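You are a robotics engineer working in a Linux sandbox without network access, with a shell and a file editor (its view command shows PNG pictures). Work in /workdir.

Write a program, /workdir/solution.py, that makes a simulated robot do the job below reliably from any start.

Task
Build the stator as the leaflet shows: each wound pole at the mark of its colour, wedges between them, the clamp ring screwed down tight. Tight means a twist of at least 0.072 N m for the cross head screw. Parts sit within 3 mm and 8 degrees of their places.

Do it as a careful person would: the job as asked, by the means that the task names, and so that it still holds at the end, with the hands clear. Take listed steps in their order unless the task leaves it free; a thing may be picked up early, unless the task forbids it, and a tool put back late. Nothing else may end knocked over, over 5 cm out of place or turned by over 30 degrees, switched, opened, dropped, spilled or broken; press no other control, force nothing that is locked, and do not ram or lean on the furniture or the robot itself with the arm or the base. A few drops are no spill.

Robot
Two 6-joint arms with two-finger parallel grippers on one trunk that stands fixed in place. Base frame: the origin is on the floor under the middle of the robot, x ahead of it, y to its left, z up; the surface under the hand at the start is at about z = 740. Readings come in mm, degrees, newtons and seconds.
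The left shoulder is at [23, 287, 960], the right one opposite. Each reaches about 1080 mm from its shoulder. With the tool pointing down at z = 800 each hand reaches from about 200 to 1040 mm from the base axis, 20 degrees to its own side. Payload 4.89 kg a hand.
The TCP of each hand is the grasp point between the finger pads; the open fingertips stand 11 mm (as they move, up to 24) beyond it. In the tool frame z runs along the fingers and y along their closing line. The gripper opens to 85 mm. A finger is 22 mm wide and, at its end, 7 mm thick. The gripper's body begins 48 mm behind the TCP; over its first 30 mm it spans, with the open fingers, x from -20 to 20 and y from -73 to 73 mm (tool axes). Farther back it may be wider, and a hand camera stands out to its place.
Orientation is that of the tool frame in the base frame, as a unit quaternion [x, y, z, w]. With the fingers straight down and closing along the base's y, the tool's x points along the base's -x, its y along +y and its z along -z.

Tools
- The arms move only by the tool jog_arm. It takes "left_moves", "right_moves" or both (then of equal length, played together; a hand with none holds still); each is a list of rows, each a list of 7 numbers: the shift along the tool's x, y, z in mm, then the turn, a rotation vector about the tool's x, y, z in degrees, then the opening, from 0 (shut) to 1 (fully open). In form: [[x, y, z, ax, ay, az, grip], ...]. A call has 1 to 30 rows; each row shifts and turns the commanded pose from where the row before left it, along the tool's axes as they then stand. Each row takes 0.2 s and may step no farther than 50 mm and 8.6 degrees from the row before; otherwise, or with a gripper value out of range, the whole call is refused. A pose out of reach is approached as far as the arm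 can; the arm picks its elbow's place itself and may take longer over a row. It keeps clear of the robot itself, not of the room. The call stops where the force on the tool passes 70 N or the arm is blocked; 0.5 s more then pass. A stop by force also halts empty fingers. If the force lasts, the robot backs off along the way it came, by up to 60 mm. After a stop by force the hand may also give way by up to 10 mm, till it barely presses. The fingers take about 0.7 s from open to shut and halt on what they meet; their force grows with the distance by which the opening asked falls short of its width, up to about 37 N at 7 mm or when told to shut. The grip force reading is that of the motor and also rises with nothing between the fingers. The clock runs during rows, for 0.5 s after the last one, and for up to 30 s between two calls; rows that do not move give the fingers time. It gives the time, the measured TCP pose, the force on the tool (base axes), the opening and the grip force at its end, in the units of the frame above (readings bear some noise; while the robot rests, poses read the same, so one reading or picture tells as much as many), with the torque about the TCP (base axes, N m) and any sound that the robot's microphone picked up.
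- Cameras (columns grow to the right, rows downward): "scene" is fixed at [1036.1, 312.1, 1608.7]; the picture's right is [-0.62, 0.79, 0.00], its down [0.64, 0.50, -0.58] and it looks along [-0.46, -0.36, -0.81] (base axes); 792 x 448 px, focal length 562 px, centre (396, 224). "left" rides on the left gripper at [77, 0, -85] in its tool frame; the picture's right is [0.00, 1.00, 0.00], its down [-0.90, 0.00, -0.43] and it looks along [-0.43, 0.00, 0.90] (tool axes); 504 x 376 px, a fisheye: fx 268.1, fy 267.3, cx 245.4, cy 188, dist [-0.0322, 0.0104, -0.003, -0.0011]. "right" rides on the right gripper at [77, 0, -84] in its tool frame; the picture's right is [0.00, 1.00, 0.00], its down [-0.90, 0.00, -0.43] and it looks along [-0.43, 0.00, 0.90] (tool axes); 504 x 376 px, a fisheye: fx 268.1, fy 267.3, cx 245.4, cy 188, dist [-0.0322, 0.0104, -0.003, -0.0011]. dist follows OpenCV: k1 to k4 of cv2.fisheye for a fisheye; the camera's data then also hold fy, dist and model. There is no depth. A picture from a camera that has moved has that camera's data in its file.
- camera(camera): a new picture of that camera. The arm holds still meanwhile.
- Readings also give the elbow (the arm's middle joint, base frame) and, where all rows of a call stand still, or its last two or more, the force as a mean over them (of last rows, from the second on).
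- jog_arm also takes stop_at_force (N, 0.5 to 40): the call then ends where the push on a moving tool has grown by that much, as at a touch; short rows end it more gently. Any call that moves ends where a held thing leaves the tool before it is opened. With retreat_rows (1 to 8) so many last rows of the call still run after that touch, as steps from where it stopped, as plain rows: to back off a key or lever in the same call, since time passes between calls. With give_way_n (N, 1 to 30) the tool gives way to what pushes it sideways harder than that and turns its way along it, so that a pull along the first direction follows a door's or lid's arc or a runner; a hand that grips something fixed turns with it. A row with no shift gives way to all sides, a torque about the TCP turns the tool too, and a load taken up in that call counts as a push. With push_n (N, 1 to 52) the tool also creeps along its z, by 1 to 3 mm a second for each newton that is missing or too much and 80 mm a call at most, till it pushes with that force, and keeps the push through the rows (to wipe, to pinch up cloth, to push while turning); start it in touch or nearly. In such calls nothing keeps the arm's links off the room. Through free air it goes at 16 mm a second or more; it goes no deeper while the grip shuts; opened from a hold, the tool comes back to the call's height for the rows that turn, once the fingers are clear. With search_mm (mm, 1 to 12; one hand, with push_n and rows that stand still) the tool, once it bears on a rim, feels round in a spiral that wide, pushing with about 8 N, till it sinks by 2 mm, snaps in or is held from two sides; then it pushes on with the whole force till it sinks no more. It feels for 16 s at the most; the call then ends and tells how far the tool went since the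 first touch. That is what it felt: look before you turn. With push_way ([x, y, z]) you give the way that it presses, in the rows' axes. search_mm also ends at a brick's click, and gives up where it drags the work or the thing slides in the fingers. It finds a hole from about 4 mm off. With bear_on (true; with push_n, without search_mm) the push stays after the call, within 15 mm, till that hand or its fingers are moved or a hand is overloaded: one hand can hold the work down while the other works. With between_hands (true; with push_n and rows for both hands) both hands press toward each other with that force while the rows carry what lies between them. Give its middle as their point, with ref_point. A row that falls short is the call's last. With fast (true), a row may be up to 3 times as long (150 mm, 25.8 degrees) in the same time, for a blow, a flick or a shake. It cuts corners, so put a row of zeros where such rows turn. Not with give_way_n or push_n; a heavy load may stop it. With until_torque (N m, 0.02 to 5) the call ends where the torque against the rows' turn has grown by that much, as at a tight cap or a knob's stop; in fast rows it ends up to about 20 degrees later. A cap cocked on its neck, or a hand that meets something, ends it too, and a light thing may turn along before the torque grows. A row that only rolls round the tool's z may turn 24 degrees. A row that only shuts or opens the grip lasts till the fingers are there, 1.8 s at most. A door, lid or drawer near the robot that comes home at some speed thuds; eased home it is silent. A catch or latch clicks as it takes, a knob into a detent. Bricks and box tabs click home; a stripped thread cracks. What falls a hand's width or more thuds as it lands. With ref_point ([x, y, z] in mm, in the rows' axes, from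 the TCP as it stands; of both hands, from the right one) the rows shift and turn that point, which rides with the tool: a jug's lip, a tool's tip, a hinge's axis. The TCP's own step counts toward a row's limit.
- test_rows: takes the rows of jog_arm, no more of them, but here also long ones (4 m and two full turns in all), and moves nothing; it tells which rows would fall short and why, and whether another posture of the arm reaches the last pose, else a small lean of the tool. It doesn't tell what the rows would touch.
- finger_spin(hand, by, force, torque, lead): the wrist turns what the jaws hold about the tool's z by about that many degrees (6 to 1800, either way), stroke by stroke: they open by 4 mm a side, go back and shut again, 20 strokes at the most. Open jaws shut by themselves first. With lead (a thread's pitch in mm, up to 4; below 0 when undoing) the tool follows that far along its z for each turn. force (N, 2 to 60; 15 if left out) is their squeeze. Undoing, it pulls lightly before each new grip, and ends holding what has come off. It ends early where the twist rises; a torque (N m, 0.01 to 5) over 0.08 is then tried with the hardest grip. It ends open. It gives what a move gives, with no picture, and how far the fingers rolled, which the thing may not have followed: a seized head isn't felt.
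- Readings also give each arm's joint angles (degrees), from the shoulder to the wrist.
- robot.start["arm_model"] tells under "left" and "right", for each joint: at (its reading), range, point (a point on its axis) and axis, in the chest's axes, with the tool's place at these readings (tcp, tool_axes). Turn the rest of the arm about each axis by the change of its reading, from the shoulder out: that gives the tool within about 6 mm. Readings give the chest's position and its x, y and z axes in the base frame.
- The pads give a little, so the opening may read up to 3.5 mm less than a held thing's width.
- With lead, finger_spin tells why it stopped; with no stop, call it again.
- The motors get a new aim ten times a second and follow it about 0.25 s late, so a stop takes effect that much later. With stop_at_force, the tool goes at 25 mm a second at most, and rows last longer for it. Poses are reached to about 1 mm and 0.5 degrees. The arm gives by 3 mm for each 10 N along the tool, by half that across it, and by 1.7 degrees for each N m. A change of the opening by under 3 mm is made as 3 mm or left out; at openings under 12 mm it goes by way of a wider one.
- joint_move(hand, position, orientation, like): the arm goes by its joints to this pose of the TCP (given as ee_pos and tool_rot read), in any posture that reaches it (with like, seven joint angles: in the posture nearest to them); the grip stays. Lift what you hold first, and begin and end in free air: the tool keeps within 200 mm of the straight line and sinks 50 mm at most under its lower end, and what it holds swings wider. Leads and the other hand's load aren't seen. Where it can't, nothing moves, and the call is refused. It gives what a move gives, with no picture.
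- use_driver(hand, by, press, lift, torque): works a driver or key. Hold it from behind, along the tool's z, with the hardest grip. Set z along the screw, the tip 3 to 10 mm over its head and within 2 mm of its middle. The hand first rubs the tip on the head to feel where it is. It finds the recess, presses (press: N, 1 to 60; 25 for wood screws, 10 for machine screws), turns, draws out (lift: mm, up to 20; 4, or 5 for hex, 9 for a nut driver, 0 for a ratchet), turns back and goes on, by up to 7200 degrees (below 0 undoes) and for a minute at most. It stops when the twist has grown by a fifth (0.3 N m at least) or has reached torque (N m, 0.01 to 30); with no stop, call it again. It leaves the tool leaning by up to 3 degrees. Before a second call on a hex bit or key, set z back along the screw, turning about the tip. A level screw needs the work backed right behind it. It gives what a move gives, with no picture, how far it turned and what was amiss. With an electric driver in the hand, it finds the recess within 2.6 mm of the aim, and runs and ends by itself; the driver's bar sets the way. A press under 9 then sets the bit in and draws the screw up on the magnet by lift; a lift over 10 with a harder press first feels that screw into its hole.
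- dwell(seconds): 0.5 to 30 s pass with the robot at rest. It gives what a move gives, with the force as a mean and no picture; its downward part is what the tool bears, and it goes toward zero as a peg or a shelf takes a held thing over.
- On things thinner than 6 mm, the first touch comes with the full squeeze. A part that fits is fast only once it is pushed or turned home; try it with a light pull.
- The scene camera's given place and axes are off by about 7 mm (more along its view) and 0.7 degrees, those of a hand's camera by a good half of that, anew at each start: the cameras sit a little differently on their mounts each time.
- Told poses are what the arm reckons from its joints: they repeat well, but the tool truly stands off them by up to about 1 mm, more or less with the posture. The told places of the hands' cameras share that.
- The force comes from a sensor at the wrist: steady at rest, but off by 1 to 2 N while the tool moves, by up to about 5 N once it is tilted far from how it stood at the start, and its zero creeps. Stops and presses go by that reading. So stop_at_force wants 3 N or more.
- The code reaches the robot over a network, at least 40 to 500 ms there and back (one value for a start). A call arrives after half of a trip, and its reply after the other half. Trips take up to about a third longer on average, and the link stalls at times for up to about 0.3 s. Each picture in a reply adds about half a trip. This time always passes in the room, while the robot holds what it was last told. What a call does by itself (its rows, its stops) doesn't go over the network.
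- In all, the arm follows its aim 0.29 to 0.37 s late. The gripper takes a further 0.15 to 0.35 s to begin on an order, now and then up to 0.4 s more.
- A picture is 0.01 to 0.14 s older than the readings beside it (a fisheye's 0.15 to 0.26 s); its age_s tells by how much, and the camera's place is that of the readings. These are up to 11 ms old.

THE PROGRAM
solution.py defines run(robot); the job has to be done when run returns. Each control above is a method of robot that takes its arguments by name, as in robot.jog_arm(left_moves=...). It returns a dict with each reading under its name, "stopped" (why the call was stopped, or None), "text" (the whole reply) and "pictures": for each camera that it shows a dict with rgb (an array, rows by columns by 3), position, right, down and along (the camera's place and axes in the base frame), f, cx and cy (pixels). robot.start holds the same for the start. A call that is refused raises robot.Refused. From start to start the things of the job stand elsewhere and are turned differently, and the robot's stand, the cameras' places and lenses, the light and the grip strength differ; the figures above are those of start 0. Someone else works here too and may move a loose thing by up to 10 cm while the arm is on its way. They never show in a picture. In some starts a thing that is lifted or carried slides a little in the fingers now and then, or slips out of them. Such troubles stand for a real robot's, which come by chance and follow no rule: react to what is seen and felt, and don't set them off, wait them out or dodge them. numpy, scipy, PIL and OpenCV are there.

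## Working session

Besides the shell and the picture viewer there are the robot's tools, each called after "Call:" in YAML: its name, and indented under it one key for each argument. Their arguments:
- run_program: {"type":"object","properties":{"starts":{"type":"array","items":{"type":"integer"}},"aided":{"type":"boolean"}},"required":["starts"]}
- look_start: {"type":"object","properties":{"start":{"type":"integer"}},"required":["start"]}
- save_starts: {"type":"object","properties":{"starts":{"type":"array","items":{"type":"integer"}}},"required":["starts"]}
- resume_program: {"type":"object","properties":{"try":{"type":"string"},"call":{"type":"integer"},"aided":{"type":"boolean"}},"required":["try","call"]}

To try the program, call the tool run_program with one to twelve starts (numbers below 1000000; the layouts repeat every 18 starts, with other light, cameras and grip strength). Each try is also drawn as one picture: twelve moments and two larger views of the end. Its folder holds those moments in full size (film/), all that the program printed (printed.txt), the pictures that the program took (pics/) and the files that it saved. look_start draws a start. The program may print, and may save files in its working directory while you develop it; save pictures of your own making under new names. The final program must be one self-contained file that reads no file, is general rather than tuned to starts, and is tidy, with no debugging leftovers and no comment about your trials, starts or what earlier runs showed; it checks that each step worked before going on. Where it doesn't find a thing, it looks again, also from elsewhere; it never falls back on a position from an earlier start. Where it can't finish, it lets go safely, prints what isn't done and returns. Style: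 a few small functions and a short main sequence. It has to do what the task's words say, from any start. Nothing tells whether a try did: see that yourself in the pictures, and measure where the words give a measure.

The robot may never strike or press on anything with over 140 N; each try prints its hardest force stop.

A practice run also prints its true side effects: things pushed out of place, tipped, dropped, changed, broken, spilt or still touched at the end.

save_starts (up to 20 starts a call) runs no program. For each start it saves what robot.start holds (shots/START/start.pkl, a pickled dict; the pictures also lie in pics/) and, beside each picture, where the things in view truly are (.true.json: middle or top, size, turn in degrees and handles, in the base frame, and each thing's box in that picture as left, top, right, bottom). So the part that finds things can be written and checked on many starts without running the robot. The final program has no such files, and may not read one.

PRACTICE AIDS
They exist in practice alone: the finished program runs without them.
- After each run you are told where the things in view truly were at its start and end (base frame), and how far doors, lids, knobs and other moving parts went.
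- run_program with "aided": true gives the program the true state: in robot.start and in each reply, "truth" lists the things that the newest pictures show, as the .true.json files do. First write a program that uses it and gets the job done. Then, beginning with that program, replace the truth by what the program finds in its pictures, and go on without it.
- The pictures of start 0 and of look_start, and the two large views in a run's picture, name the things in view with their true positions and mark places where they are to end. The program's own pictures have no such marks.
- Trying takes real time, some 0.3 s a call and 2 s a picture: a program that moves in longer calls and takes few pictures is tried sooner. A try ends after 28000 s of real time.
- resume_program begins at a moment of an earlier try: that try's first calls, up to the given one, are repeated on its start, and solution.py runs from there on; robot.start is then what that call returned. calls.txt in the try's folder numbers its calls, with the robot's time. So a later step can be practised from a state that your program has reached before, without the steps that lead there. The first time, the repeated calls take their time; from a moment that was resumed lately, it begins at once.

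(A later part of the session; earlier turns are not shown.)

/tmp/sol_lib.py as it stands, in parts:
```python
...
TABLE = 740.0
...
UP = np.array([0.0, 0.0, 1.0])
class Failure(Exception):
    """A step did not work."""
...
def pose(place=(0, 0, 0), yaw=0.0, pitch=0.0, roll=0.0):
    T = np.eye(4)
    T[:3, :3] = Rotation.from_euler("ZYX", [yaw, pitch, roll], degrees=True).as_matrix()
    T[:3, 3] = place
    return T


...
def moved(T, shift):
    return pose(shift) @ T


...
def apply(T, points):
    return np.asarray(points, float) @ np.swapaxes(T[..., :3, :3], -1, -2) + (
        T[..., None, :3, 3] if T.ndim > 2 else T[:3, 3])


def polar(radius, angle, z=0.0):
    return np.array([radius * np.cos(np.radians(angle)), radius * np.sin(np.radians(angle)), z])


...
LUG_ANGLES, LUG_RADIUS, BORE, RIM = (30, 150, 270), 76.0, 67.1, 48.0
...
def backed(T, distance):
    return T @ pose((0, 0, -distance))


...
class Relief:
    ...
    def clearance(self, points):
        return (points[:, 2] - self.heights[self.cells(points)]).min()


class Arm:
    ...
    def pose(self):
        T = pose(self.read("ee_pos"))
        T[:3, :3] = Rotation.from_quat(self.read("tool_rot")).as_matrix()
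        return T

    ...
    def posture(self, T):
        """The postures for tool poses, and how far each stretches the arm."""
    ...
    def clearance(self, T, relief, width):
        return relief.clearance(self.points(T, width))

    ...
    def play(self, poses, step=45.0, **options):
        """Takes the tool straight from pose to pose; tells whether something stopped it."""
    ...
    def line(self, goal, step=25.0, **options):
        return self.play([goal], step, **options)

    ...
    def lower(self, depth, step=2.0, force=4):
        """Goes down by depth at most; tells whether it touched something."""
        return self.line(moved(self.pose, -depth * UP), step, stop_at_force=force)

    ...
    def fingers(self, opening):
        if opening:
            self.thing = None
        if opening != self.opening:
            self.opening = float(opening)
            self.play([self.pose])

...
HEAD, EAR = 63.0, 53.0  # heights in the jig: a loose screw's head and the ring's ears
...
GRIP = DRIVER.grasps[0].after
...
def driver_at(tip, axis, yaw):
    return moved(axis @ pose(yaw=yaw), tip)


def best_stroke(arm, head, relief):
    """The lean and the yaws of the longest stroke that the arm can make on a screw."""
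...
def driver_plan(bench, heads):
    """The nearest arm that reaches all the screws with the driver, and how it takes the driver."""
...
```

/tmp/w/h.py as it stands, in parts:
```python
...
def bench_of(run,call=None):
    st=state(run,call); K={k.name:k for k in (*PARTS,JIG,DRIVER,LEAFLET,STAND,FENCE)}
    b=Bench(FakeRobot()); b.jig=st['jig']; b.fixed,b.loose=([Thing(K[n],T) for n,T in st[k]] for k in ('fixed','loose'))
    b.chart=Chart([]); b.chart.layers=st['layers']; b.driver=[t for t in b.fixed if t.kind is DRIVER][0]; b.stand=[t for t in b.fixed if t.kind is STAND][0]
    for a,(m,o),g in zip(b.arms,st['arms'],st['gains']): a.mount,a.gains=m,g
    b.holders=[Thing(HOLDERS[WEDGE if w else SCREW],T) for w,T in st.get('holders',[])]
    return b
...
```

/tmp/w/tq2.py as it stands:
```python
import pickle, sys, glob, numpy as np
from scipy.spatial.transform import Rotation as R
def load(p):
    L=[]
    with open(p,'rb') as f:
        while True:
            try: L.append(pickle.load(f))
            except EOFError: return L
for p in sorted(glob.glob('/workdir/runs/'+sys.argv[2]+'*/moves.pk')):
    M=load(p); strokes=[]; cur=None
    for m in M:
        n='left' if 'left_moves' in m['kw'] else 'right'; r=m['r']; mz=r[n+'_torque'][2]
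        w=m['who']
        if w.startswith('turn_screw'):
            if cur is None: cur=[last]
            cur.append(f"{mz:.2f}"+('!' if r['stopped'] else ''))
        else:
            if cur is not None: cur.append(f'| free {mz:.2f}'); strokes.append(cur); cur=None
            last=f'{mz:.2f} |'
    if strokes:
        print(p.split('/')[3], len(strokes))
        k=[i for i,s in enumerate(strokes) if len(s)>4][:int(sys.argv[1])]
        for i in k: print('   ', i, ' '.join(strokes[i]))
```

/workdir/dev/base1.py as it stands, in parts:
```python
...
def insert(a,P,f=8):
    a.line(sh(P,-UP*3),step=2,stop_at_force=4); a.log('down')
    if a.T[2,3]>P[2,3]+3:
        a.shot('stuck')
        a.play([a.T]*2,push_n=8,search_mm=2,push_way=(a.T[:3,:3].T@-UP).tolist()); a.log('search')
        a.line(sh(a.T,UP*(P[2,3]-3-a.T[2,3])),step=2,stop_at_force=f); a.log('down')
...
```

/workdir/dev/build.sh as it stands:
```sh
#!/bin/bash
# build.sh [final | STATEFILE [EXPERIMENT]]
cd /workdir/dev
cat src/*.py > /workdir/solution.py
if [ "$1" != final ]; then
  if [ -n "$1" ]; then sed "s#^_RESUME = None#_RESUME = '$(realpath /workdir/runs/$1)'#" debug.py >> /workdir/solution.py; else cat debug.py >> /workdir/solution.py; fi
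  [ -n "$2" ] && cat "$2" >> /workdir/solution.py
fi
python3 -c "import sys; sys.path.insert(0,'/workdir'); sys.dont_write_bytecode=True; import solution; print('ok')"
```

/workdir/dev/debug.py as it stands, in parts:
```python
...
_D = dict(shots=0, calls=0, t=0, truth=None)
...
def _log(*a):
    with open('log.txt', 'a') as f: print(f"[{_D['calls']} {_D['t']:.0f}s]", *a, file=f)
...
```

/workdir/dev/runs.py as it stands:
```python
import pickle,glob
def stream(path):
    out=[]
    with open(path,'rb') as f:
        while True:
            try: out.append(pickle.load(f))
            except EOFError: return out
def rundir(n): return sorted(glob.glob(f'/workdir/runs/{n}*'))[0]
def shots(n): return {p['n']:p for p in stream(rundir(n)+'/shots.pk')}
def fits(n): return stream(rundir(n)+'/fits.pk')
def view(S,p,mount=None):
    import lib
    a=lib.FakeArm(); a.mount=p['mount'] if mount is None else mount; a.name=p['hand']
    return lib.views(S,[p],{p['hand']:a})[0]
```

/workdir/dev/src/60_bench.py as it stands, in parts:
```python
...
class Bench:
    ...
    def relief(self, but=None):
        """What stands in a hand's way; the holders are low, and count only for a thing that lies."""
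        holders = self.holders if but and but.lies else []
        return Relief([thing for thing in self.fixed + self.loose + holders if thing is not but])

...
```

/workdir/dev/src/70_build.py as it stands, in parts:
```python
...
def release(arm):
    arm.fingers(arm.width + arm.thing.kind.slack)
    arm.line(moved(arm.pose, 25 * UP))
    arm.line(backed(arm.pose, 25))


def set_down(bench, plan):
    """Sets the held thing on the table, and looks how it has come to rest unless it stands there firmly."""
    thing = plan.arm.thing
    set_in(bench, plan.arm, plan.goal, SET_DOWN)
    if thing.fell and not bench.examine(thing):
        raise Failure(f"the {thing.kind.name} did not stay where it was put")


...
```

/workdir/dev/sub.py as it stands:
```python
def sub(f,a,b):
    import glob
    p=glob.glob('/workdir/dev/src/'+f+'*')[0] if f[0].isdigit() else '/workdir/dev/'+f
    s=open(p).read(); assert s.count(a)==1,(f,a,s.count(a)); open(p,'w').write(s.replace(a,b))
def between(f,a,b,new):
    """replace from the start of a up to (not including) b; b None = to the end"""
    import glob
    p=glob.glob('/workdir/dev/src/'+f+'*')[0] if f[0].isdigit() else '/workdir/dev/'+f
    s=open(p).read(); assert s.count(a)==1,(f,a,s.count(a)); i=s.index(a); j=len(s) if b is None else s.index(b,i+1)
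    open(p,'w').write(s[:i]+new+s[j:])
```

```bash
cd /tmp/w; cat > s1.py <<'E'
from h import *
for run in sys.argv[1:]:
    b=bench_of(run); heads=[apply(b.jig, polar(LUG_RADIUS, a, HEAD)) for a in LUG_ANGLES]
    p=driver_plan(b,heads); arm=p.arm; rel=b.relief(but=b.driver)
    for h in heads:
        s=best_stroke(arm,h,rel); lean=np.degrees(np.arccos(s.axis[2,2]))
        P=[arm.posture(driver_at(h+16*UP,s.axis,y)@GRIP) for y in s.yaws]
        print(run,arm.name,h.round(),'lean',round(lean),s.yaws[[0,-1]],'stretch',[round(float(x[1])) for x in P],'roll',[round(x[0][5]) for x in P][::len(P)-1], 'clr',[round(float(arm.clearance(driver_at(h-5*UP,s.axis,y)@GRIP,rel,32))) for y in s.yaws][::3])
E
OMP_NUM_THREADS=1 python3 s1.py 052_start7208 052_start7206 052_start7205 052_start7214 052_start7213 049_start6000; cd /workdir; for r in 052_start7206 052_start7208; do grep -E 'TIP' runs/$r/log.txt | tail -22 | cut -c1-100 | awk 'NR%4==0'; done; awk -F'[[ ]' '$2>=1440 && $2<=1490' runs/052_start7206/log.txt | cut -c1-230 | head -60
```

```text
052_start7208 left [826. -25. 803.] lean 0 [ 55 -50] stretch [719, 686, 662, 647, 643, 652, 672, 703] roll [47, -63] clr [147, 154, 162]
052_start7208 left [ 826. -156.  803.] lean 0 [ 55 -50] stretch [790, 758, 733, 719, 715, 724, 744, 774] roll [47, -61] clr [154, 147, 152]
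052_start7208 left [940. -91. 803.] lean 6 [ 50 -55] stretch [802, 773, 752, 741, 742, 753, 775, 807] roll [41, -66] clr [151, 146, 145]
052_start7206 left [827. -24. 803.] lean 0 [ 55 -50] stretch [719, 687, 662, 647, 643, 652, 672, 704] roll [47, -63] clr [147, 154, 162]
052_start7206 left [ 827. -155.  803.] lean 0 [ 55 -50] stretch [790, 758, 734, 719, 716, 724, 744, 774] roll [47, -61] clr [154, 147, 154]
052_start7206 left [941. -89. 803.] lean 6 [ 50 -55] stretch [802, 773, 752, 742, 742, 753, 775, 807] roll [41, -66] clr [151, 146, 145]
[1187 2501s] TIP [119.2, 4.5, 132.2] axis [1.5, 0.9] pad [-1.9, 0.0, 173.7]
[1250 2635s] TIP [119.1, 5.0, 130.2] axis [1.6, 1.4] pad [-2.3, -0.1, 172.1]
[1314 2769s] TIP [121.4, 4.4, 130.5] axis [1.4, 2.1] pad [-3.0, -0.2, 173.9]
[1358 2859s] TIP [119.5, 0.7, 131.5] axis [0.0, 1.4] pad [-2.4, -0.6, 173.3]
[1401 2944s] TIP [117.5, 6.0, 133.0] axis [1.8, 0.4] pad [-2.5, -0.4, 173.1]
[1410 2499s] TIP [116.3, -3.8, 134.2] axis [-1.1, -0.6] pad [-0.3, 0.6, 173.1]
[1476 2617s] TIP [117.7, 4.1, 134.0] axis [1.8, -0.3] pad [-0.5, 1.4, 174.0]
[1553 2756s] TIP [119.2, 7.5, 132.3] axis [3.0, 0.8] pad [-2.0, 1.6, 173.8]
[1621 2876s] TIP [118.8, 4.4, 132.3] axis [2.1, 0.7] pad [-1.7, 1.9, 173.4]
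[1685 2992s] TIP [117.0, -3.4, 134.6] axis [-0.7, -0.3] pad [-0.7, 1.4, 173.9]
[1440 3031s]   mv fingers/jog l 1  [897.8, 202.4, 965.9] F [-1.3, 1.0, -0.9] Mz -0.13 w 0.0  
[1441 3032s]   mv travel/jog l 1  [897.6, 202.2, 990.9] F [-1.7, 1.0, -1.2] Mz -0.13 w 0.0  
[1442 3035s]   mv travel/jog l 5  [869.8, 100.3, 1080.5] F [-1.1, 1.1, -1.2] Mz -0.09 w 0.0  
[1444 3037s]   mv travel/jog l 4  [720.5, 100.3, 1080.0] F [-1.1, 0.7, -0.7] Mz -0.03 w 0.0  
[1446 3040s]   mv travel/jog l 6  [499.9, 100.2, 1080.7] F [-1.3, 0.5, -0.5] Mz -0.02 w 0.0  
[1448 3044s]   mv travel/jog l 11  [349.2, 399.6, 1149.8] F [-1.7, 0.2, -0.8] Mz -0.05 w 0.0  
[1449 3049s]   mv travel/jog r 18  [869.1, -100.3, 1078.3] F [0.6, -0.2, 1.2] Mz 0.01 w 0.0  
[1451 3052s]   mv travel/jog r 4  [720.3, -100.3, 1080.0] F [0.1, -0.4, 0.9] Mz -0.03 w 0.0  
[1453 3055s]   mv travel/jog r 6  [499.8, -99.9, 1079.9] F [0.2, -0.1, 0.9] Mz -0.01 w 0.0  
[1455 3059s]   mv travel/jog r 11  [350.3, -400.0, 1150.6] F [-0.3, -0.1, 1.0] Mz -0.03 w 0.0  
[1455 3059s] FIT sightings/locate driver pic [271, 274] 0.33->0.47 d [-0.5, -4.0, 0.0, 0.0, 0.0, 0.0] at [921.5, 196.0, 746.0] 0 
[1456 3064s]   mv fingers/jog l 1  [349.4, 399.4, 1150.0] F [-1.8, 0.6, -1.3] Mz -0.04 w 60.4  
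[1457 3068s]   mv travel/jog l 16  [880.8, 205.7, 962.0] F [-2.0, 1.3, -1.2] Mz -0.16 w 60.4  
[1458 3068s] FIT use_driver/approach driver pic [277] 0.37->0.45 d [2.5, -3.7, 0.0, 0.0, 0.0, 0.0] at [924.0, 192.3, 746.0] 0 
[1459 3068s] FIT use_driver/find_stand driver's stand pic [278] 0.04->0.48 d [-0.8, 7.0, 0.0, 0.0, 0.0, 0.0] at [923.2, 199.3, 740.0] 0 
[1460 3071s]   mv take/jog l 2  [899.2, 196.8, 943.7] F [-2.0, 1.2, -1.1] Mz -0.13 w 60.4  
[1461 3074s]   mv take/jog l 9 {'stop_at_force': 5} [915.4, 193.7, 924.7] F [-2.0, 1.0, -0.4] Mz -0.11 w 60.4  
[1462 3077s]   mv fingers/jog l 1  [915.4, 193.9, 925.0] F [-1.9, 1.5, -0.7] Mz -0.13 w 30.4  
[1463 3079s]   mv take/jog l 8  [915.6, 193.5, 979.4] F [-1.7, 1.1, -1.8] Mz -0.14 w 20.0 stopped in row 6 (left hand): the held thing left the tool; the commanded pose is now the measured one 
[1463 3079s] FAILURE the driver slipped out of the fingers
[1464 3081s]   mv travel/jog l 4  [849.7, 169.9, 1080.7] F [-1.6, 0.9, -1.6] Mz -0.07 w 20.0  
[1466 3084s]   mv travel/jog l 4  [700.5, 170.2, 1080.1] F [-1.5, 0.2, -1.7] Mz -0.02 w 20.0  
[1468 3087s]   mv travel/jog l 6  [479.3, 169.6, 1079.2] F [-1.3, 0.6, -1.4] Mz -0.02 w 20.0  
[1470 3090s]   mv travel/jog l 9  [350.0, 399.7, 1149.7] F [-1.4, 0.6, -1.9] Mz -0.04 w 20.0  
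[1471 3095s]   mv travel/jog r 16  [849.3, -169.8, 1078.2] F [0.2, -0.4, 1.8] Mz 0.01 w 0.0  
[1473 3097s]   mv travel/jog r 4  [700.4, -169.9, 1079.7] F [-0.1, 0.5, 1.1] Mz -0.04 w 0.0  
[1475 3100s]   mv travel/jog r 6  [479.9, -170.5, 1081.4] F [-0.6, 0.1, 0.9] Mz -0.02 w 0.0  
[1477 3104s]   mv travel/jog r 8  [349.8, -399.4, 1150.4] F [1.3, 0.5, 0.5] Mz -0.02 w 0.0  
[1478 3110s]   mv fingers/jog l 1  [349.8, 399.8, 1149.4] F [-1.6, 0.4, -0.8] Mz -0.02 w 60.4  {'heard': 'thud, thud'}
[1479 3114s]   mv travel/jog l 16  [882.1, 202.2, 959.4] F [-1.9, 1.2, -0.9] Mz -0.13 w 60.4  
[1480 3114s] FIT use_driver/approach driver pic [285] -0.03->0.03 d [-9.8, -5.3, 0.0, 0.0, 0.0, -0.0] at [914.2, 187.0, 746.0] 0 
[1480 3114s] FAILURE the driver is not where it was
[1481 3117s]   mv fingers/jog l 1  [882.2, 202.2, 959.5] F [-2.0, 1.5, -0.7] Mz -0.15 w 0.0  
[1482 3119s]   mv travel/jog l 4  [799.7, 239.9, 1079.8] F [-1.8, 1.0, -1.0] Mz -0.06 w 0.0  
[1484 3122s]   mv travel/jog l 4  [650.3, 239.7, 1080.2] F [-1.6, 0.9, -0.7] Mz -0.05 w 0.0  
[1486 3125s]   mv travel/jog l 6  [429.9, 240.4, 1080.4] F [-1.3, 0.5, -0.8] Mz -0.03 w 0.0  
[1488 3128s]   mv travel/jog l 6  [350.3, 399.9, 1150.7] F [-1.5, 0.6, -0.8] Mz -0.03 w 0.0  
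[1489 3132s]   mv travel/jog r 14  [800.0, -239.9, 1080.9] F [0.5, -0.1, 1.5] Mz -0.01 w 0.0  /tmp/w/s1.py:6: RuntimeWarning: invalid value encountered in arccos
  s=best_stroke(arm,h,rel); lean=np.degrees(np.arccos(s.axis[2,2]))
Traceback (most recent call last):
  File "/tmp/w/s1.py", line 8, in <module>
    print(run,arm.name,h.round(),'lean',round(lean),s.yaws[[0,-1]],'stretch',[round(float(x[1])) for x in P],'roll',[round(x[0][5]) for x in P][::len(P)-1], 'clr',[round(float(arm.clearance(driver_at(h-5*UP,s.axis,y)@GRIP,rel,32))) for y in s.yaws][::3])
                                        ~~~~~^^^^^^
ValueError: cannot convert float NaN to integer
```

```bash
cd /workdir; for f in runs/0[2-5]*/log.txt; do grep -A6 -B1 'FAILURE the .* slipped out' $f | grep -E ' mv |slipped' | awk -v r=$(basename $(dirname $f)) '/slipped/{printf "%s %s %s: %s", r, $1, $5, w0; n=0; on=1; next} {for(i=1;i<=NF;i++) if($i=="w") w=$(i+1); if(on && n<3){printf " %s", w; n++; if(n==3){print ""; on=0}} else w0=w} END{if(on)print ""}'; done | grep -v ': 0.0 0.0 0.0 0.0'; grep -A12 -B6 'disc slipped' runs/043_start3034/log.txt | cut -c1-200;  grep -A8 -B8 'driver slipped' runs/052_start7205/log.txt | cut -c1-200
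```

```text
027_start13 [62 red: 0.0 0.0 28.1 28.1
027_start14 [80 red: 0.0 0.0 28.1 28.1
027_start14 [129 yellow: 0.0 0.0 34.0 34.0
043_start3034 [46 disc: 13.7 0.0 0.0 0.0
044_start4034 [1004 wedge: 1.3 0.0 0.0 0.0
052_start7206 [1463 driver: 20.0 20.0 20.0 20.0
[41 98s]   mv take/jog r 9 {'stop_at_force': 5} [824.4, -205.8, 768.0] F [0.1, -0.3, 0.7] Mz 0.0 w 57.1  
[42 98s]   mv settle/jog r 1  [823.3, -205.4, 768.0] F [0.2, -0.5, 0.7] Mz 0.01 w 57.1  
[43 100s]   mv fingers/jog r 1  [823.3, -205.5, 767.9] F [0.1, -0.3, 0.9] Mz 0.0 w 40.8  
[44 102s]   mv take/jog r 3  [823.3, -205.6, 792.4] F [-0.3, 0.0, 0.2] Mz -0.02 w 40.8  
[45 103s]   mv travel/jog r 1  [822.6, -205.2, 833.9] F [-0.4, -0.4, 0.3] Mz -0.03 w 40.8  
[46 104s]   mv travel/jog r 5  [734.1, -149.6, 833.0] F [-0.4, -0.2, 0.2] Mz -0.01 w 13.7 stopped in row 3 (right hand): the held thing left the tool; the commanded pose is now the measured one 
[46 104s] FAILURE the disc slipped out of the fingers
[47 105s]   mv travel/jog r 3  [734.0, -149.1, 929.8] F [-0.3, -0.2, 0.5] Mz -0.03 w 0.0  
[48 109s]   mv travel/jog r 16  [349.0, -400.1, 1150.2] F [0.1, 0.1, 0.9] Mz -0.02 w 0.0  
[49 113s]   mv travel/jog l 14  [799.1, 241.0, 1079.4] F [0.2, 0.4, 0.1] Mz -0.05 w 0.0  
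[51 116s]   mv travel/jog l 4  [650.3, 239.3, 1078.6] F [0.1, 0.2, 0.9] Mz -0.01 w 0.0  
[53 118s]   mv travel/jog l 6  [430.3, 239.6, 1079.6] F [-0.2, 0.2, 0.4] Mz 0.0 w 0.0  
[55 120s]   mv travel/jog l 6  [350.4, 399.8, 1150.5] F [-0.3, -0.3, 0.5] Mz -0.01 w 0.0  
[56 124s]   mv travel/jog r 14  [799.8, -239.8, 1080.3] F [0.3, 0.3, 0.0] Mz -0.03 w 0.0  
[58 126s]   mv travel/jog r 4  [649.7, -240.5, 1079.8] F [-0.4, -0.7, 0.6] Mz 0.0 w 0.0  
[60 129s]   mv travel/jog r 6  [430.6, -239.0, 1080.8] F [-0.1, 0.0, 0.6] Mz -0.01 w 0.0  
[62 131s]   mv travel/jog r 6  [349.0, -399.3, 1149.6] F [0.0, -0.3, 0.6] Mz -0.02 w 0.0  
[62 131s] FIT sightings/locate disc pic [16, 17] 0.79->0.80 d [-0.4, 0.4, 0.0, 0.0, 0.0, 0.0] at [813.6, -195.6, 740.0] 0 
[62 131s] FIT sightings/locate disc pic [17, 18] 0.32->0.38 d [10.3, -3.9, 0.0, 0.0, 0.0, 0.0] at [540.3, -363.9, 740.0] 0 
[696 1446s]   mv travel/jog r 1  [956.8, -181.3, 961.8] F [-0.3, -0.7, -1.3] Mz 0.06 w 60.1  
[697 1446s] FIT use_driver/approach driver pic [84] 0.25->0.44 d [1.9, 5.9, 0.0, 0.0, 0.0, -0.0] at [1000.1, -168.4, 746.0] 0 | true cross scr d[-6.1, -2.6, -0.5] yaw -136.0 tilt 87 z [745.0, 952.0]
[698 1446s] FIT use_driver/find_stand driver's stand pic [85] 0.04->0.41 d [-2.0, -5.9, 0.0, 0.0, 0.0, 0.0] at [998.1, -174.3, 740.0] 0 
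[699 1448s]   mv take/jog r 2  [975.6, -172.1, 942.6] F [-0.9, -0.9, -0.8] Mz 0.09 w 60.1  
[700 1451s]   mv take/jog r 9 {'stop_at_force': 5} [992.0, -170.9, 924.8] F [-1.0, -0.8, -0.8] Mz 0.08 w 60.1  
[701 1452s]   mv settle/jog r 1  [992.2, -169.5, 924.5] F [-0.6, -1.0, -1.1] Mz 0.09 w 60.1  
[702 1455s]   mv fingers/jog r 1  [992.2, -169.5, 924.8] F [-0.8, -1.1, -0.7] Mz 0.08 w 32.4  
[703 1458s]   mv take/jog r 9  [991.7, -169.8, 1002.7] F [-0.4, -0.6, -2.2] Mz 0.05 w 0.0 stopped in row 9 (right hand): the held thing left the tool; the commanded pose is now the measured one 
[703 1458s] FAILURE the driver slipped out of the fingers
[704 1462s]   mv travel/jog r 19  [349.6, -398.8, 1149.7] F [-0.2, -0.5, -0.2] Mz 0.02 w 0.0  
[705 1467s]   mv travel/jog l 18  [869.8, 100.2, 1077.8] F [-0.1, 0.9, 0.9] Mz 0.02 w 0.0  
[707 1470s]   mv travel/jog l 4  [720.1, 99.8, 1080.3] F [-0.2, 0.1, 0.0] Mz 0.04 w 0.0  
[709 1472s]   mv travel/jog l 6  [500.7, 99.7, 1080.1] F [-0.2, 0.4, 0.7] Mz 0.06 w 0.0  
[711 1476s]   mv travel/jog l 11  [349.1, 398.8, 1151.6] F [0.5, -0.1, 0.4] Mz 0.05 w 0.0  
[712 1481s]   mv travel/jog r 18  [869.4, -99.9, 1079.5] F [-0.9, -0.9, -0.7] Mz 0.06 w 0.0  
[714 1483s]   mv travel/jog r 4  [720.0, -100.0, 1079.4] F [-0.4, -0.3, -0.1] Mz 0.0 w 0.0  
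[716 1486s]   mv travel/jog r 6  [500.9, -100.2, 1081.4] F [-0.2, -0.3, -0.2] Mz 0.01 w 0.0  
```

```bash
cd /workdir; cat > /tmp/w/e3.py <<'E'
import sys; sys.path.insert(0,'/workdir/dev')
from sub import sub, between
sub('80', '''stroke.axis, stroke.yaws[-1]) @ inv(arm.held), relief)''', '''stroke.axis, stroke.yaws.mean()) @ inv(arm.held), relief)''')
sub('80', '''most = 0.45 + idle[first:last + 1].max() - idle[first]''', '''most = 0.45 + float(idle[first:last + 1].max() - idle[first])''')
sub('40', '''            thing, self.thing = self.thing, None
            raise Failure(f"the {thing.kind.name} slipped out of the fingers")
        return bool(self.reading["stopped"])
''', '''            kind, self.thing = self.thing.kind, None
            self.play([self.pose] * 5)
            if self.width > 3:  # it still hangs by a corner
                self.lower(self.pose[2, 3] - TABLE)
                self.release(kind.slack)
            raise Failure(f"the {kind.name} slipped out of the fingers")
        return bool(self.reading["stopped"])
''')
sub('40', '''    def look(self):''', '''    def release(self, slack):
        self.fingers(self.width + slack)
        self.line(moved(self.pose, 25 * UP))
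        self.line(backed(self.pose, 25))

    def look(self):''')
between('70', 'def release(arm):', 'def set_down(', '')
sub('70', 'return release(arm)', 'return arm.release(kind.slack)')
sub('90', '            release(arm)', '            arm.release(arm.thing.kind.slack)')
E
python3 /tmp/w/e3.py; grep -n 'release' dev/src/*.py; ls runs/052_start7206/*.pkl | tail -3; grep -n 'STATE driver' runs/052_start7206/log.txt runs/052_start7208/log.txt
```

```text
dev/src/40_arm.py:157:                self.release(kind.slack)
dev/src/40_arm.py:204:    def release(self, slack):
dev/src/70_build.py:93:            return arm.release(kind.slack)
dev/src/90_main.py:18:            arm.release(arm.thing.kind.slack)
runs/052_start7206/state422.pkl
runs/052_start7206/state58.pkl
runs/052_start7206/state81.pkl
runs/052_start7206/log.txt:579:[422 908s] STATE driver
runs/052_start7208/log.txt:574:[425 781s] STATE driver
```

```bash
cd /workdir; cat > /tmp/w/exp7.py <<'E'
# takes the driver by its very top once, and pretends that it has slid there
_take = take
def take(thing, plan):
    if _D.get('did'): return _take(thing, plan)
    _D['did'] = 1; arm = plan.arm; goal = moved(thing.pose @ plan.grasp.before, 30 * UP)
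    arm.line(backed(goal, 25)); arm.line(goal, 3); arm.fingers(0); arm.line(moved(arm.pose, 25 * UP))
    _log('EXP width', arm.width)
    arm.thing = thing; arm.held = inv(plan.grasp.after); robot = arm.robot
    class Fake:
        Refused = robot.Refused
        def jog_arm(s, **kw):
            arm.robot = robot; r = dict(robot.jog_arm(**kw)); r['stopped'] = 'the held thing left the tool'; return r
    arm.robot = Fake(); arm.line(moved(arm.pose, 5 * UP))
E
dev/build.sh 052_start7208/state425.pkl /tmp/w/exp7.py
```

```text
ok
```

Call:
resume_program:
  try: "052_start7208"
  call: 425
  aided: true

```text
start 7208: the program ran to its end; ended at 2251 s after 873 calls; force stops 0; side effects: none; picture: runs/053_start7208/film.png
truly, at the start (base frame, mm): insulating disc middle [920.0, 73.0, 749.0], turned -99.0 degrees; red wound pole middle [811.0, 82.0, 768.0], turned 4.0 degrees; yellow wound pole middle [828.0, 157.0, 768.0], turned -175.0 degrees; blue wound pole middle [867.0, 252.0, 768.0], turned -95.0 degrees; red wound pole middle [727.0, -57.0, 768.0], turned 20.0 degrees; yellow wound pole middle [765.0, 149.0, 768.0], turned 42.0 degrees; blue wound pole middle [660.0, 103.0, 768.0], turned 81.0 degrees; slot wedge middle [744.0, -250.0, 771.0], turned 0.0 degrees; slot wedge middle [744.0, -300.0, 771.0], turned 0.0 degrees; slot wedge middle [744.0, -350.0, 771.0], turned 0.0 degrees; slot wedge middle [794.0, -250.0, 771.0], turned 0.0 degrees; slot wedge middle [794.0, -300.0, 771.0], turned 0.0 degrees; slot wedge middle [794.0, -350.0, 771.0], turned 0.0 degrees; clamp ring middle [919.0, -361.0, 745.0], turned 170.0 degrees; cross head screw middle [675.0, -244.0, 753.0], turned -90.0 degrees; cross head screw middle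 [675.0, -280.0, 753.0], turned -90.0 degrees
truly, at the end (base frame, mm): insulating disc middle [865.0, -90.0, 757.0], turned -97.0 degrees; red wound pole middle [865.0, -133.0, 778.0], turned -90.0 degrees; yellow wound pole middle [828.0, -69.0, 778.0], turned 149.0 degrees; blue wound pole middle [829.0, -112.0, 778.0], turned -150.0 degrees; red wound pole middle [865.0, -48.0, 778.0], turned 89.0 degrees; yellow wound pole middle [901.0, -111.0, 778.0], turned -30.0 degrees; blue wound pole middle [902.0, -69.0, 778.0], turned 30.0 degrees; slot wedge middle [888.0, -128.0, 777.0], turned -60.0 degrees; slot wedge middle [909.0, -90.0, 777.0], turned -1.0 degrees; slot wedge middle [887.0, -53.0, 777.0], turned 59.0 degrees; slot wedge middle [843.0, -128.0, 777.0], turned -120.0 degrees; slot wedge middle [842.0, -52.0, 777.0], turned 121.0 degrees; slot wedge middle [821.0, -91.0, 777.0], turned 179.0 degrees; clamp ring middle [861.0, -99.0, 793.0], turned 150.0 degrees; cross head screw middle [827.0, -25.0, 789.0], turned -130.0 degrees; cross head screw middle [941.0, -90.0, 789.0], turned -93.0 degrees
Looking again: the driver slipped out of the fingers.
The stator is built and its screws are tight.
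```

```bash
cd /workdir; head -22 runs/053_start7208/log.txt | cut -c1-170; grep -E 'IDLE|held|FAIL' runs/053_start7208/log.txt | grep -v FIT | cut -c1-170;  python3 /tmp/w/tq2.py 30 053 | cut -c1-120; cat > dev/ok.sh <<'E'
#!/bin/bash
# the strokes that held, per run
for d in /workdir/runs/$1*; do echo "$(basename $d) $(grep STROKE $d/log.txt | awk '{n++} /held/{printf "%d ", n}') | $(grep 'STROKE.*held' $d/log.txt | grep -o '\[7[0-9.]*, [78][0-9.]*\]' | sort | uniq -c | tr '\n' ' ')"; done
E
chmod +x dev/ok.sh; dev/ok.sh 052
```

```text
[425 0s] STATE driver
[426 782s]   mv travel/jog r 2  [904.5, -102.5, 930.7] F [-0.5, 1.0, 0.9] Mz -0.07 w 0.0  
[427 787s]   mv travel/jog r 20  [350.4, -398.6, 1152.8] F [0.4, -0.5, 0.2] Mz -0.03 w 0.0  
[428 789s]   mv fingers/jog l 1  [349.8, 397.8, 1152.1] F [0.8, -0.1, 1.1] Mz 0.01 w 60.4  
[429 793s]   mv travel/jog l 16  [886.2, 205.5, 962.1] F [0.7, 0.4, 1.0] Mz -0.05 w 60.4  
[430 793s] FIT use_driver/approach driver pic [50] 0.49->0.65 d [0.7, -1.2, 0.0, 0.0, 0.0, 0.0] at [928.1, 196.8, 746.0] 0 
[431 793s] FIT use_driver/find_stand driver's stand pic [51] 0.08->0.47 d [-5.4, 1.1, 0.0, 0.0, 0.0, 0.0] at [922.7, 197.8, 740.0] 0 
[432 795s]   mv take/jog l 1  [902.8, 201.6, 972.8] F [0.6, 0.1, 0.1] Mz -0.03 w 60.4  
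[433 798s]   mv take/jog l 9  [920.8, 198.7, 955.3] F [0.5, 0.1, 1.0] Mz 0.01 w 60.4  
[434 800s]   mv fingers/jog l 1  [920.7, 198.8, 955.4] F [0.4, 0.1, 1.4] Mz 0.0 w 19.6  
[435 800s]   mv take/jog l 1  [920.9, 198.8, 979.7] F [1.1, -0.4, -0.2] Mz 0.0 w 19.6  
[435 800s] EXP width 19.6
[436 802s]   mv jog/jog_arm l 1  [920.9, 198.8, 985.2] F [1.2, 0.4, -0.3] Mz -0.08 w 19.6  
[437 803s]   mv jog/jog l 5  [920.9, 198.8, 985.0] F [1.5, 0.5, -0.2] Mz -0.09 w 19.6  
[438 808s]   mv lower/jog l 30 {'stop_at_force': 4} [920.8, 198.7, 955.5] F [1.3, 0.1, 2.0] Mz -0.02 w 19.6 stopped in row 18 (left hand): the force on the tool changed b
[439 809s]   mv fingers/jog l 1  [920.8, 198.7, 955.5] F [1.3, 0.3, 0.8] Mz -0.05 w 48.0  
[440 810s]   mv release/jog l 1  [920.9, 198.7, 979.8] F [0.3, -0.1, 0.8] Mz -0.02 w 48.0  
[441 811s]   mv release/jog l 2  [903.8, 201.8, 997.9] F [0.4, -0.1, 0.7] Mz -0.02 w 48.0  
[441 811s] FAILURE the driver slipped out of the fingers
[442 813s]   mv fingers/jog l 1  [903.8, 201.8, 998.0] F [1.3, -0.1, 1.1] Mz -0.02 w 0.0  
[443 815s]   mv travel/jog l 4  [800.0, 239.8, 1080.9] F [1.2, 0.4, 0.6] Mz -0.03 w 0.0  
[445 817s]   mv travel/jog l 4  [650.8, 239.9, 1080.6] F [0.9, -0.1, 2.0] Mz 0.02 w 0.0  
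[441 811s] FAILURE the driver slipped out of the fingers
[478 872s] IDLE [0.06, -0.05, -0.05, -0.07, -0.02, -0.11, -0.01, -0.05]
[744 1319s] STROKE tip [-1.3, 0.5, -5.4] -> [1.3, 0.0, -6.2] held (-101.0, [780.0, 798.0], [0.7, 0.1])
[780 1369s] STROKE tip [-0.2, 0.2, -5.2] -> [0.4, -0.5, -6.9] held (-116.0, [780.0, 798.0], [0.7, 0.1])
[791 1384s] STROKE tip [0.7, 0.3, -4.4] -> [0.2, 0.1, -7.1] held (-130.0, [780.0, 798.0], [0.7, 0.1])
[806 1405s] IDLE [-0.06, -0.03, -0.01, -0.02, -0.05, 0.01, -0.04, -0.04]
[1008 1764s] STROKE tip [-0.4, 0.2, -6.0] -> [-0.0, -0.2, -6.7] held (-138.0, [780.0, 798.0], [1.5, 0.9])
[1023 1783s] STROKE tip [-0.6, 0.4, -5.5] -> [-1.0, 0.5, -6.4] held (-153.0, [780.0, 798.0], [1.5, 0.9])
[1039 1805s] IDLE [0.06, -0.06, 0.01, -0.05, -0.06, 0.04, -0.07, -0.08]
[1184 2066s] IDLE [-0.01, -0.06, 0.01, 0.03, -0.01, -0.11, -0.1, -0.14]
[1278 2218s] STROKE tip [-0.6, 0.9, -6.8] -> [0.8, 0.7, -6.6] held False
[1287 2229s] STROKE tip [-0.7, -0.0, -4.6] -> [1.2, 1.4, -6.6] held False
053_start7208 88
    21 0.02 | -0.07 0.05 0.02 -0.07 -0.05 -0.02 -0.06 | free -0.07
    22 -0.03 | -0.05 -0.04 -0.06 -0.03 0.02 -0.09 -0.03 | free -0.09
    23 0.00 | -0.02 0.00 -0.05 -0.08 0.03 -0.02 -0.09 | free -0.06
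    24 0.00 | -0.04 -0.10 -0.07 -0.08 -0.03 -0.02 -0.09 | free -0.06
    25 0.00 | 0.00 0.00 -0.02 -0.10 -0.04 -0.04 -0.08 | free -0.12
    26 -0.02 | -0.03 0.02 -0.05 -0.03 -0.08 -0.08 -0.10 | free -0.03
    27 -0.05 | -0.03 -0.03 -0.04 -0.05 -0.03 -0.02 -0.04 | free -0.06
    28 -0.05 | 0.00 0.05 -0.03 -0.09 -0.01 -0.14 -0.07 | free -0.02
    29 -0.01 | -0.07 -0.05 -0.02 0.06 0.00 0.00 0.06 | free -0.05
    30 -0.04 | 0.09 0.27 -0.06 | free -0.05
    31 0.01 | -0.03 -0.04 -0.04 0.04 -0.03 -0.02 -0.04 | free -0.02
    32 -0.01 | -0.01 0.03 -0.03 -0.11 -0.03 -0.08 -0.12 | free -0.08
    33 -0.08 | -0.02 0.12 0.40 -0.05 | free -0.10
    34 -0.01 | -0.05 -0.02 0.04 0.01! 0.00 | free -0.04
    56 0.01 | -0.02 0.05 -0.06 0.02 0.03 -0.01 -0.03 | free -0.02
    57 -0.01 | 0.03 -0.04 0.00 0.03 -0.01 -0.07 -0.01 | free -0.08
    58 -0.01 | 0.06 0.02 -0.07 -0.03 0.01 -0.02 -0.05 | free -0.05
    59 -0.05 | 0.02 0.16 0.22 0.36 -0.06 | free -0.05
    60 -0.03 | -0.04 -0.04 -0.03 0.09 0.46 0.01 | free 0.05
    82 -0.02 | 0.01 0.02 0.07 0.10 0.02 0.01 -0.05 | free -0.18
    83 -0.02 | 0.00 -0.03 0.04 0.04 0.01 -0.04 -0.13 | free -0.13
    84 -0.01 | 0.10 0.06 0.03 0.00 -0.01 -0.03 -0.06 | free -0.13
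    85 0.00 | 0.02 0.05 0.07 0.05 0.05 0.02 0.12 | free 0.01
052_start7205 13 15 16 29 30 43 44  |       4 [780.0, 798.0] 
052_start7206 25 26 51 52  |       4 [780.0, 798.0] 
052_start7208 28 29 54 55  |       4 [780.0, 798.0] 
052_start7213 13 14 27 28 41 42  |       4 [780.0, 798.0] 
052_start7214 13 14 27 28 41 42  |       4 [780.0, 798.0] 
052_start7215 13 14 27 28 42 43  |       4 [780.0, 798.0] 
```

```bash
cd /workdir; grep -E 'STROKE|seeming' runs/053_start7208/log.txt | head -38 | cut -c1-190; grep -E 'TIP' runs/053_start7208/log.txt | head -36 | awk 'NR%3==1' | cut -c1-120
```

```text
[476 868s] FIT drive_screw/seeming_shift clamp ring pic [61] 0.64->0.66 d [0.5, -0.5, 0.0, 0.0, 0.0, 0.0] at [864.3, -90.9, 788.0] -30 | true clamp rin d[-0.0, 0.2, 0.0] yaw 150.0 tilt 0 z [
[479 875s] STROKE tip [-1.1, 0.2, -0.5] -> [0.7, -0.9, -1.6]  (-95.0, [785.0, 803.0], [0.7, 0.1])
[487 889s] STROKE tip [-0.1, 0.2, -0.2] -> [1.1, -2.1, -2.5]  (176.0, [784.0, 802.0], [0.7, 0.1])
[494 902s] STROKE tip [-0.1, -0.6, 0.2] -> [0.8, -1.2, -2.4]  (86.0, [784.0, 802.0], [0.7, 0.1])
[502 915s] STROKE tip [-0.4, 0.1, 0.3] -> [0.5, -1.5, 0.4]  (-18.0, [784.0, 802.0], [0.7, 0.1])
[510 929s] STROKE tip [-1.0, 0.3, -1.3] -> [0.5, -1.1, -2.3]  (-94.0, [784.0, 802.0], [0.7, 0.1])
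[517 942s] STROKE tip [-0.9, 0.6, -1.2] -> [1.1, -2.4, -2.6]  (177.0, [784.0, 802.0], [0.7, 0.1])
[523 954s] STROKE tip [-1.7, -0.3, -1.6] -> [1.4, -3.8, -2.6]  (86.0, [783.0, 801.0], [0.7, 0.1])
[531 968s] STROKE tip [0.2, -0.1, -0.4] -> [1.2, -3.1, -2.9]  (-4.0, [783.0, 801.0], [0.7, 0.1])
[539 982s] STROKE tip [0.1, 0.4, -0.2] -> [0.7, -3.1, -3.1]  (-94.0, [783.0, 801.0], [0.7, 0.1])
[547 996s] STROKE tip [-0.7, -0.5, -1.9] -> [1.0, -1.9, -3.3]  (177.0, [783.0, 801.0], [0.7, 0.1])
[554 1010s] STROKE tip [-0.3, 0.2, -1.1] -> [0.6, -2.9, -1.0]  (73.0, [783.0, 801.0], [0.7, 0.1])
[560 1024s] STROKE tip [1.7, 0.9, -8.1] -> [4.2, -2.4, -8.0]  (75.0, [783.0, 801.0], [0.7, 0.1])
[567 1037s] STROKE tip [-0.8, -0.1, -1.9] -> [-0.9, -0.1, -3.8]  (-4.0, [782.0, 800.0], [0.7, 0.1])
[573 1049s] STROKE tip [-0.5, -0.2, -2.0] -> [-0.3, -1.8, -3.4]  (-34.0, [782.0, 800.0], [0.7, 0.1])
[579 1061s] STROKE tip [-0.6, 1.0, -3.1] -> [-0.3, -2.6, -3.7]  (-95.0, [782.0, 800.0], [0.7, 0.1])
[586 1074s] STROKE tip [0.2, -0.2, -1.5] -> [-0.5, -2.7, -4.6]  (-178.0, [782.0, 800.0], [0.7, 0.1])
[592 1087s] STROKE tip [0.0, 0.1, -2.5] -> [0.2, -2.2, -4.5]  (88.0, [782.0, 800.0], [0.7, 0.1])
[598 1099s] STROKE tip [0.0, -0.7, -1.9] -> [-0.7, -1.1, -3.5]  (57.0, [782.0, 800.0], [0.7, 0.1])
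[604 1111s] STROKE tip [-0.2, -0.6, -1.9] -> [-2.0, 0.9, -6.6]  (27.0, [782.0, 800.0], [0.7, 0.1])
[611 1125s] STROKE tip [0.1, 0.1, -2.4] -> [2.0, -1.9, -5.1]  (-5.0, [782.0, 800.0], [0.7, 0.1])
[619 1139s] STROKE tip [-0.7, -0.2, -2.4] -> [1.2, -2.1, -4.9]  (-95.0, [782.0, 800.0], [0.7, 0.1])
[632 1158s] STROKE tip [0.3, -0.8, -2.8] -> [0.7, -0.2, -5.2]  (175.0, [781.0, 799.0], [0.7, 0.1])
[645 1176s] STROKE tip [-1.0, -0.1, -4.3] -> [-0.5, -0.4, -5.5]  (85.0, [781.0, 799.0], [0.7, 0.1])
[659 1196s] STROKE tip [-1.1, 0.4, -4.8] -> [-0.6, 1.2, -5.9]  (-5.0, [781.0, 799.0], [0.7, 0.1])
[671 1213s] STROKE tip [-1.1, 0.2, -4.6] -> [-0.8, -0.1, -5.6]  (-95.0, [781.0, 799.0], [0.7, 0.1])
[683 1231s] STROKE tip [0.4, 0.1, -4.0] -> [-0.5, -1.1, -6.4]  (175.0, [781.0, 799.0], [0.7, 0.1])
[697 1251s] STROKE tip [-1.0, 0.3, -5.1] -> [-0.7, -0.3, -6.0]  (85.0, [780.0, 798.0], [0.7, 0.1])
[710 1269s] STROKE tip [-0.7, 0.8, -5.6] -> [-1.0, -0.9, -6.6]  (-5.0, [780.0, 798.0], [0.7, 0.1])
[722 1287s] STROKE tip [-0.2, -0.5, -4.3] -> [-0.4, -1.4, -5.9]  (-27.0, [780.0, 798.0], [0.7, 0.1])
[735 1306s] STROKE tip [0.5, 0.5, -3.8] -> [0.1, -1.1, -7.0]  (-86.0, [780.0, 798.0], [0.7, 0.1])
[744 1319s] STROKE tip [-1.3, 0.5, -5.4] -> [1.3, 0.0, -6.2] held (-101.0, [780.0, 798.0], [0.7, 0.1])
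[757 1336s] STROKE tip [-0.1, 0.0, -4.2] -> [-1.2, -1.8, -5.7]  (-101.0, [780.0, 798.0], [0.7, 0.1])
[771 1355s] STROKE tip [-0.3, -0.8, -4.0] -> [-0.7, 0.1, -6.0]  (-101.0, [780.0, 798.0], [0.7, 0.1])
[780 1369s] STROKE tip [-0.2, 0.2, -5.2] -> [0.4, -0.5, -6.9] held (-116.0, [780.0, 798.0], [0.7, 0.1])
[791 1384s] STROKE tip [0.7, 0.3, -4.4] -> [0.2, 0.1, -7.1] held (-130.0, [780.0, 798.0], [0.7, 0.1])
[804 1401s] FIT drive_screw/seeming_shift clamp ring pic [97] 0.63->0.66 d [-0.2, -0.6, 0.0, 0.0, 0.0, 0.0] at [863.5, -91.1, 788.0] -30 | true clamp rin d[0.7, -0.6, 0.0] yaw 150.0 tilt 0 z
[807 1409s] STROKE tip [0.2, 0.5, -1.5] -> [-0.6, -1.3, -1.7]  (170.0, [785.0, 803.0], [1.5, 0.9])
[466 854s] TIP [116.3, -1.0, 134.3] axis [-0.3, -0.4] pad [-1.0, 0.4, 173.2]
[490 894s] TIP [121.2, -0.4, 130.4] axis [0.2, 1.7] pad [-1.2, 0.7, 173.7]
[513 934s] TIP [120.2, 0.5, 131.8] axis [0.2, 0.7] pad [-0.1, 0.0, 174.0]
[534 973s] TIP [123.4, -0.0, 129.6] axis [0.3, 2.1] pad [-0.3, 0.3, 174.7]
[557 1014s] TIP [122.6, 1.0, 131.8] axis [0.3, 1.7] pad [-1.4, -0.2, 175.7]
[576 1053s] TIP [121.3, 1.6, 132.7] axis [0.5, 0.3] pad [1.4, -0.4, 175.4]
[595 1091s] TIP [124.4, 1.4, 131.0] axis [0.8, 1.9] pad [-0.2, 0.6, 176.4]
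[614 1130s] TIP [124.6, 0.5, 131.4] axis [0.2, 1.6] pad [0.6, -0.4, 176.8]
[648 1181s] TIP [123.7, 1.4, 133.5] axis [0.5, 0.5] pad [1.9, -0.4, 177.6]
[686 1235s] TIP [124.7, 2.0, 132.6] axis [0.6, 0.8] pad [2.1, -0.6, 177.6]
[725 1292s] TIP [127.3, 2.2, 131.3] axis [0.8, 1.8] pad [1.7, -0.6, 178.6]
[760 1340s] TIP [126.1, 2.7, 132.8] axis [1.0, 1.2] pad [1.6, -0.3, 178.8]
```

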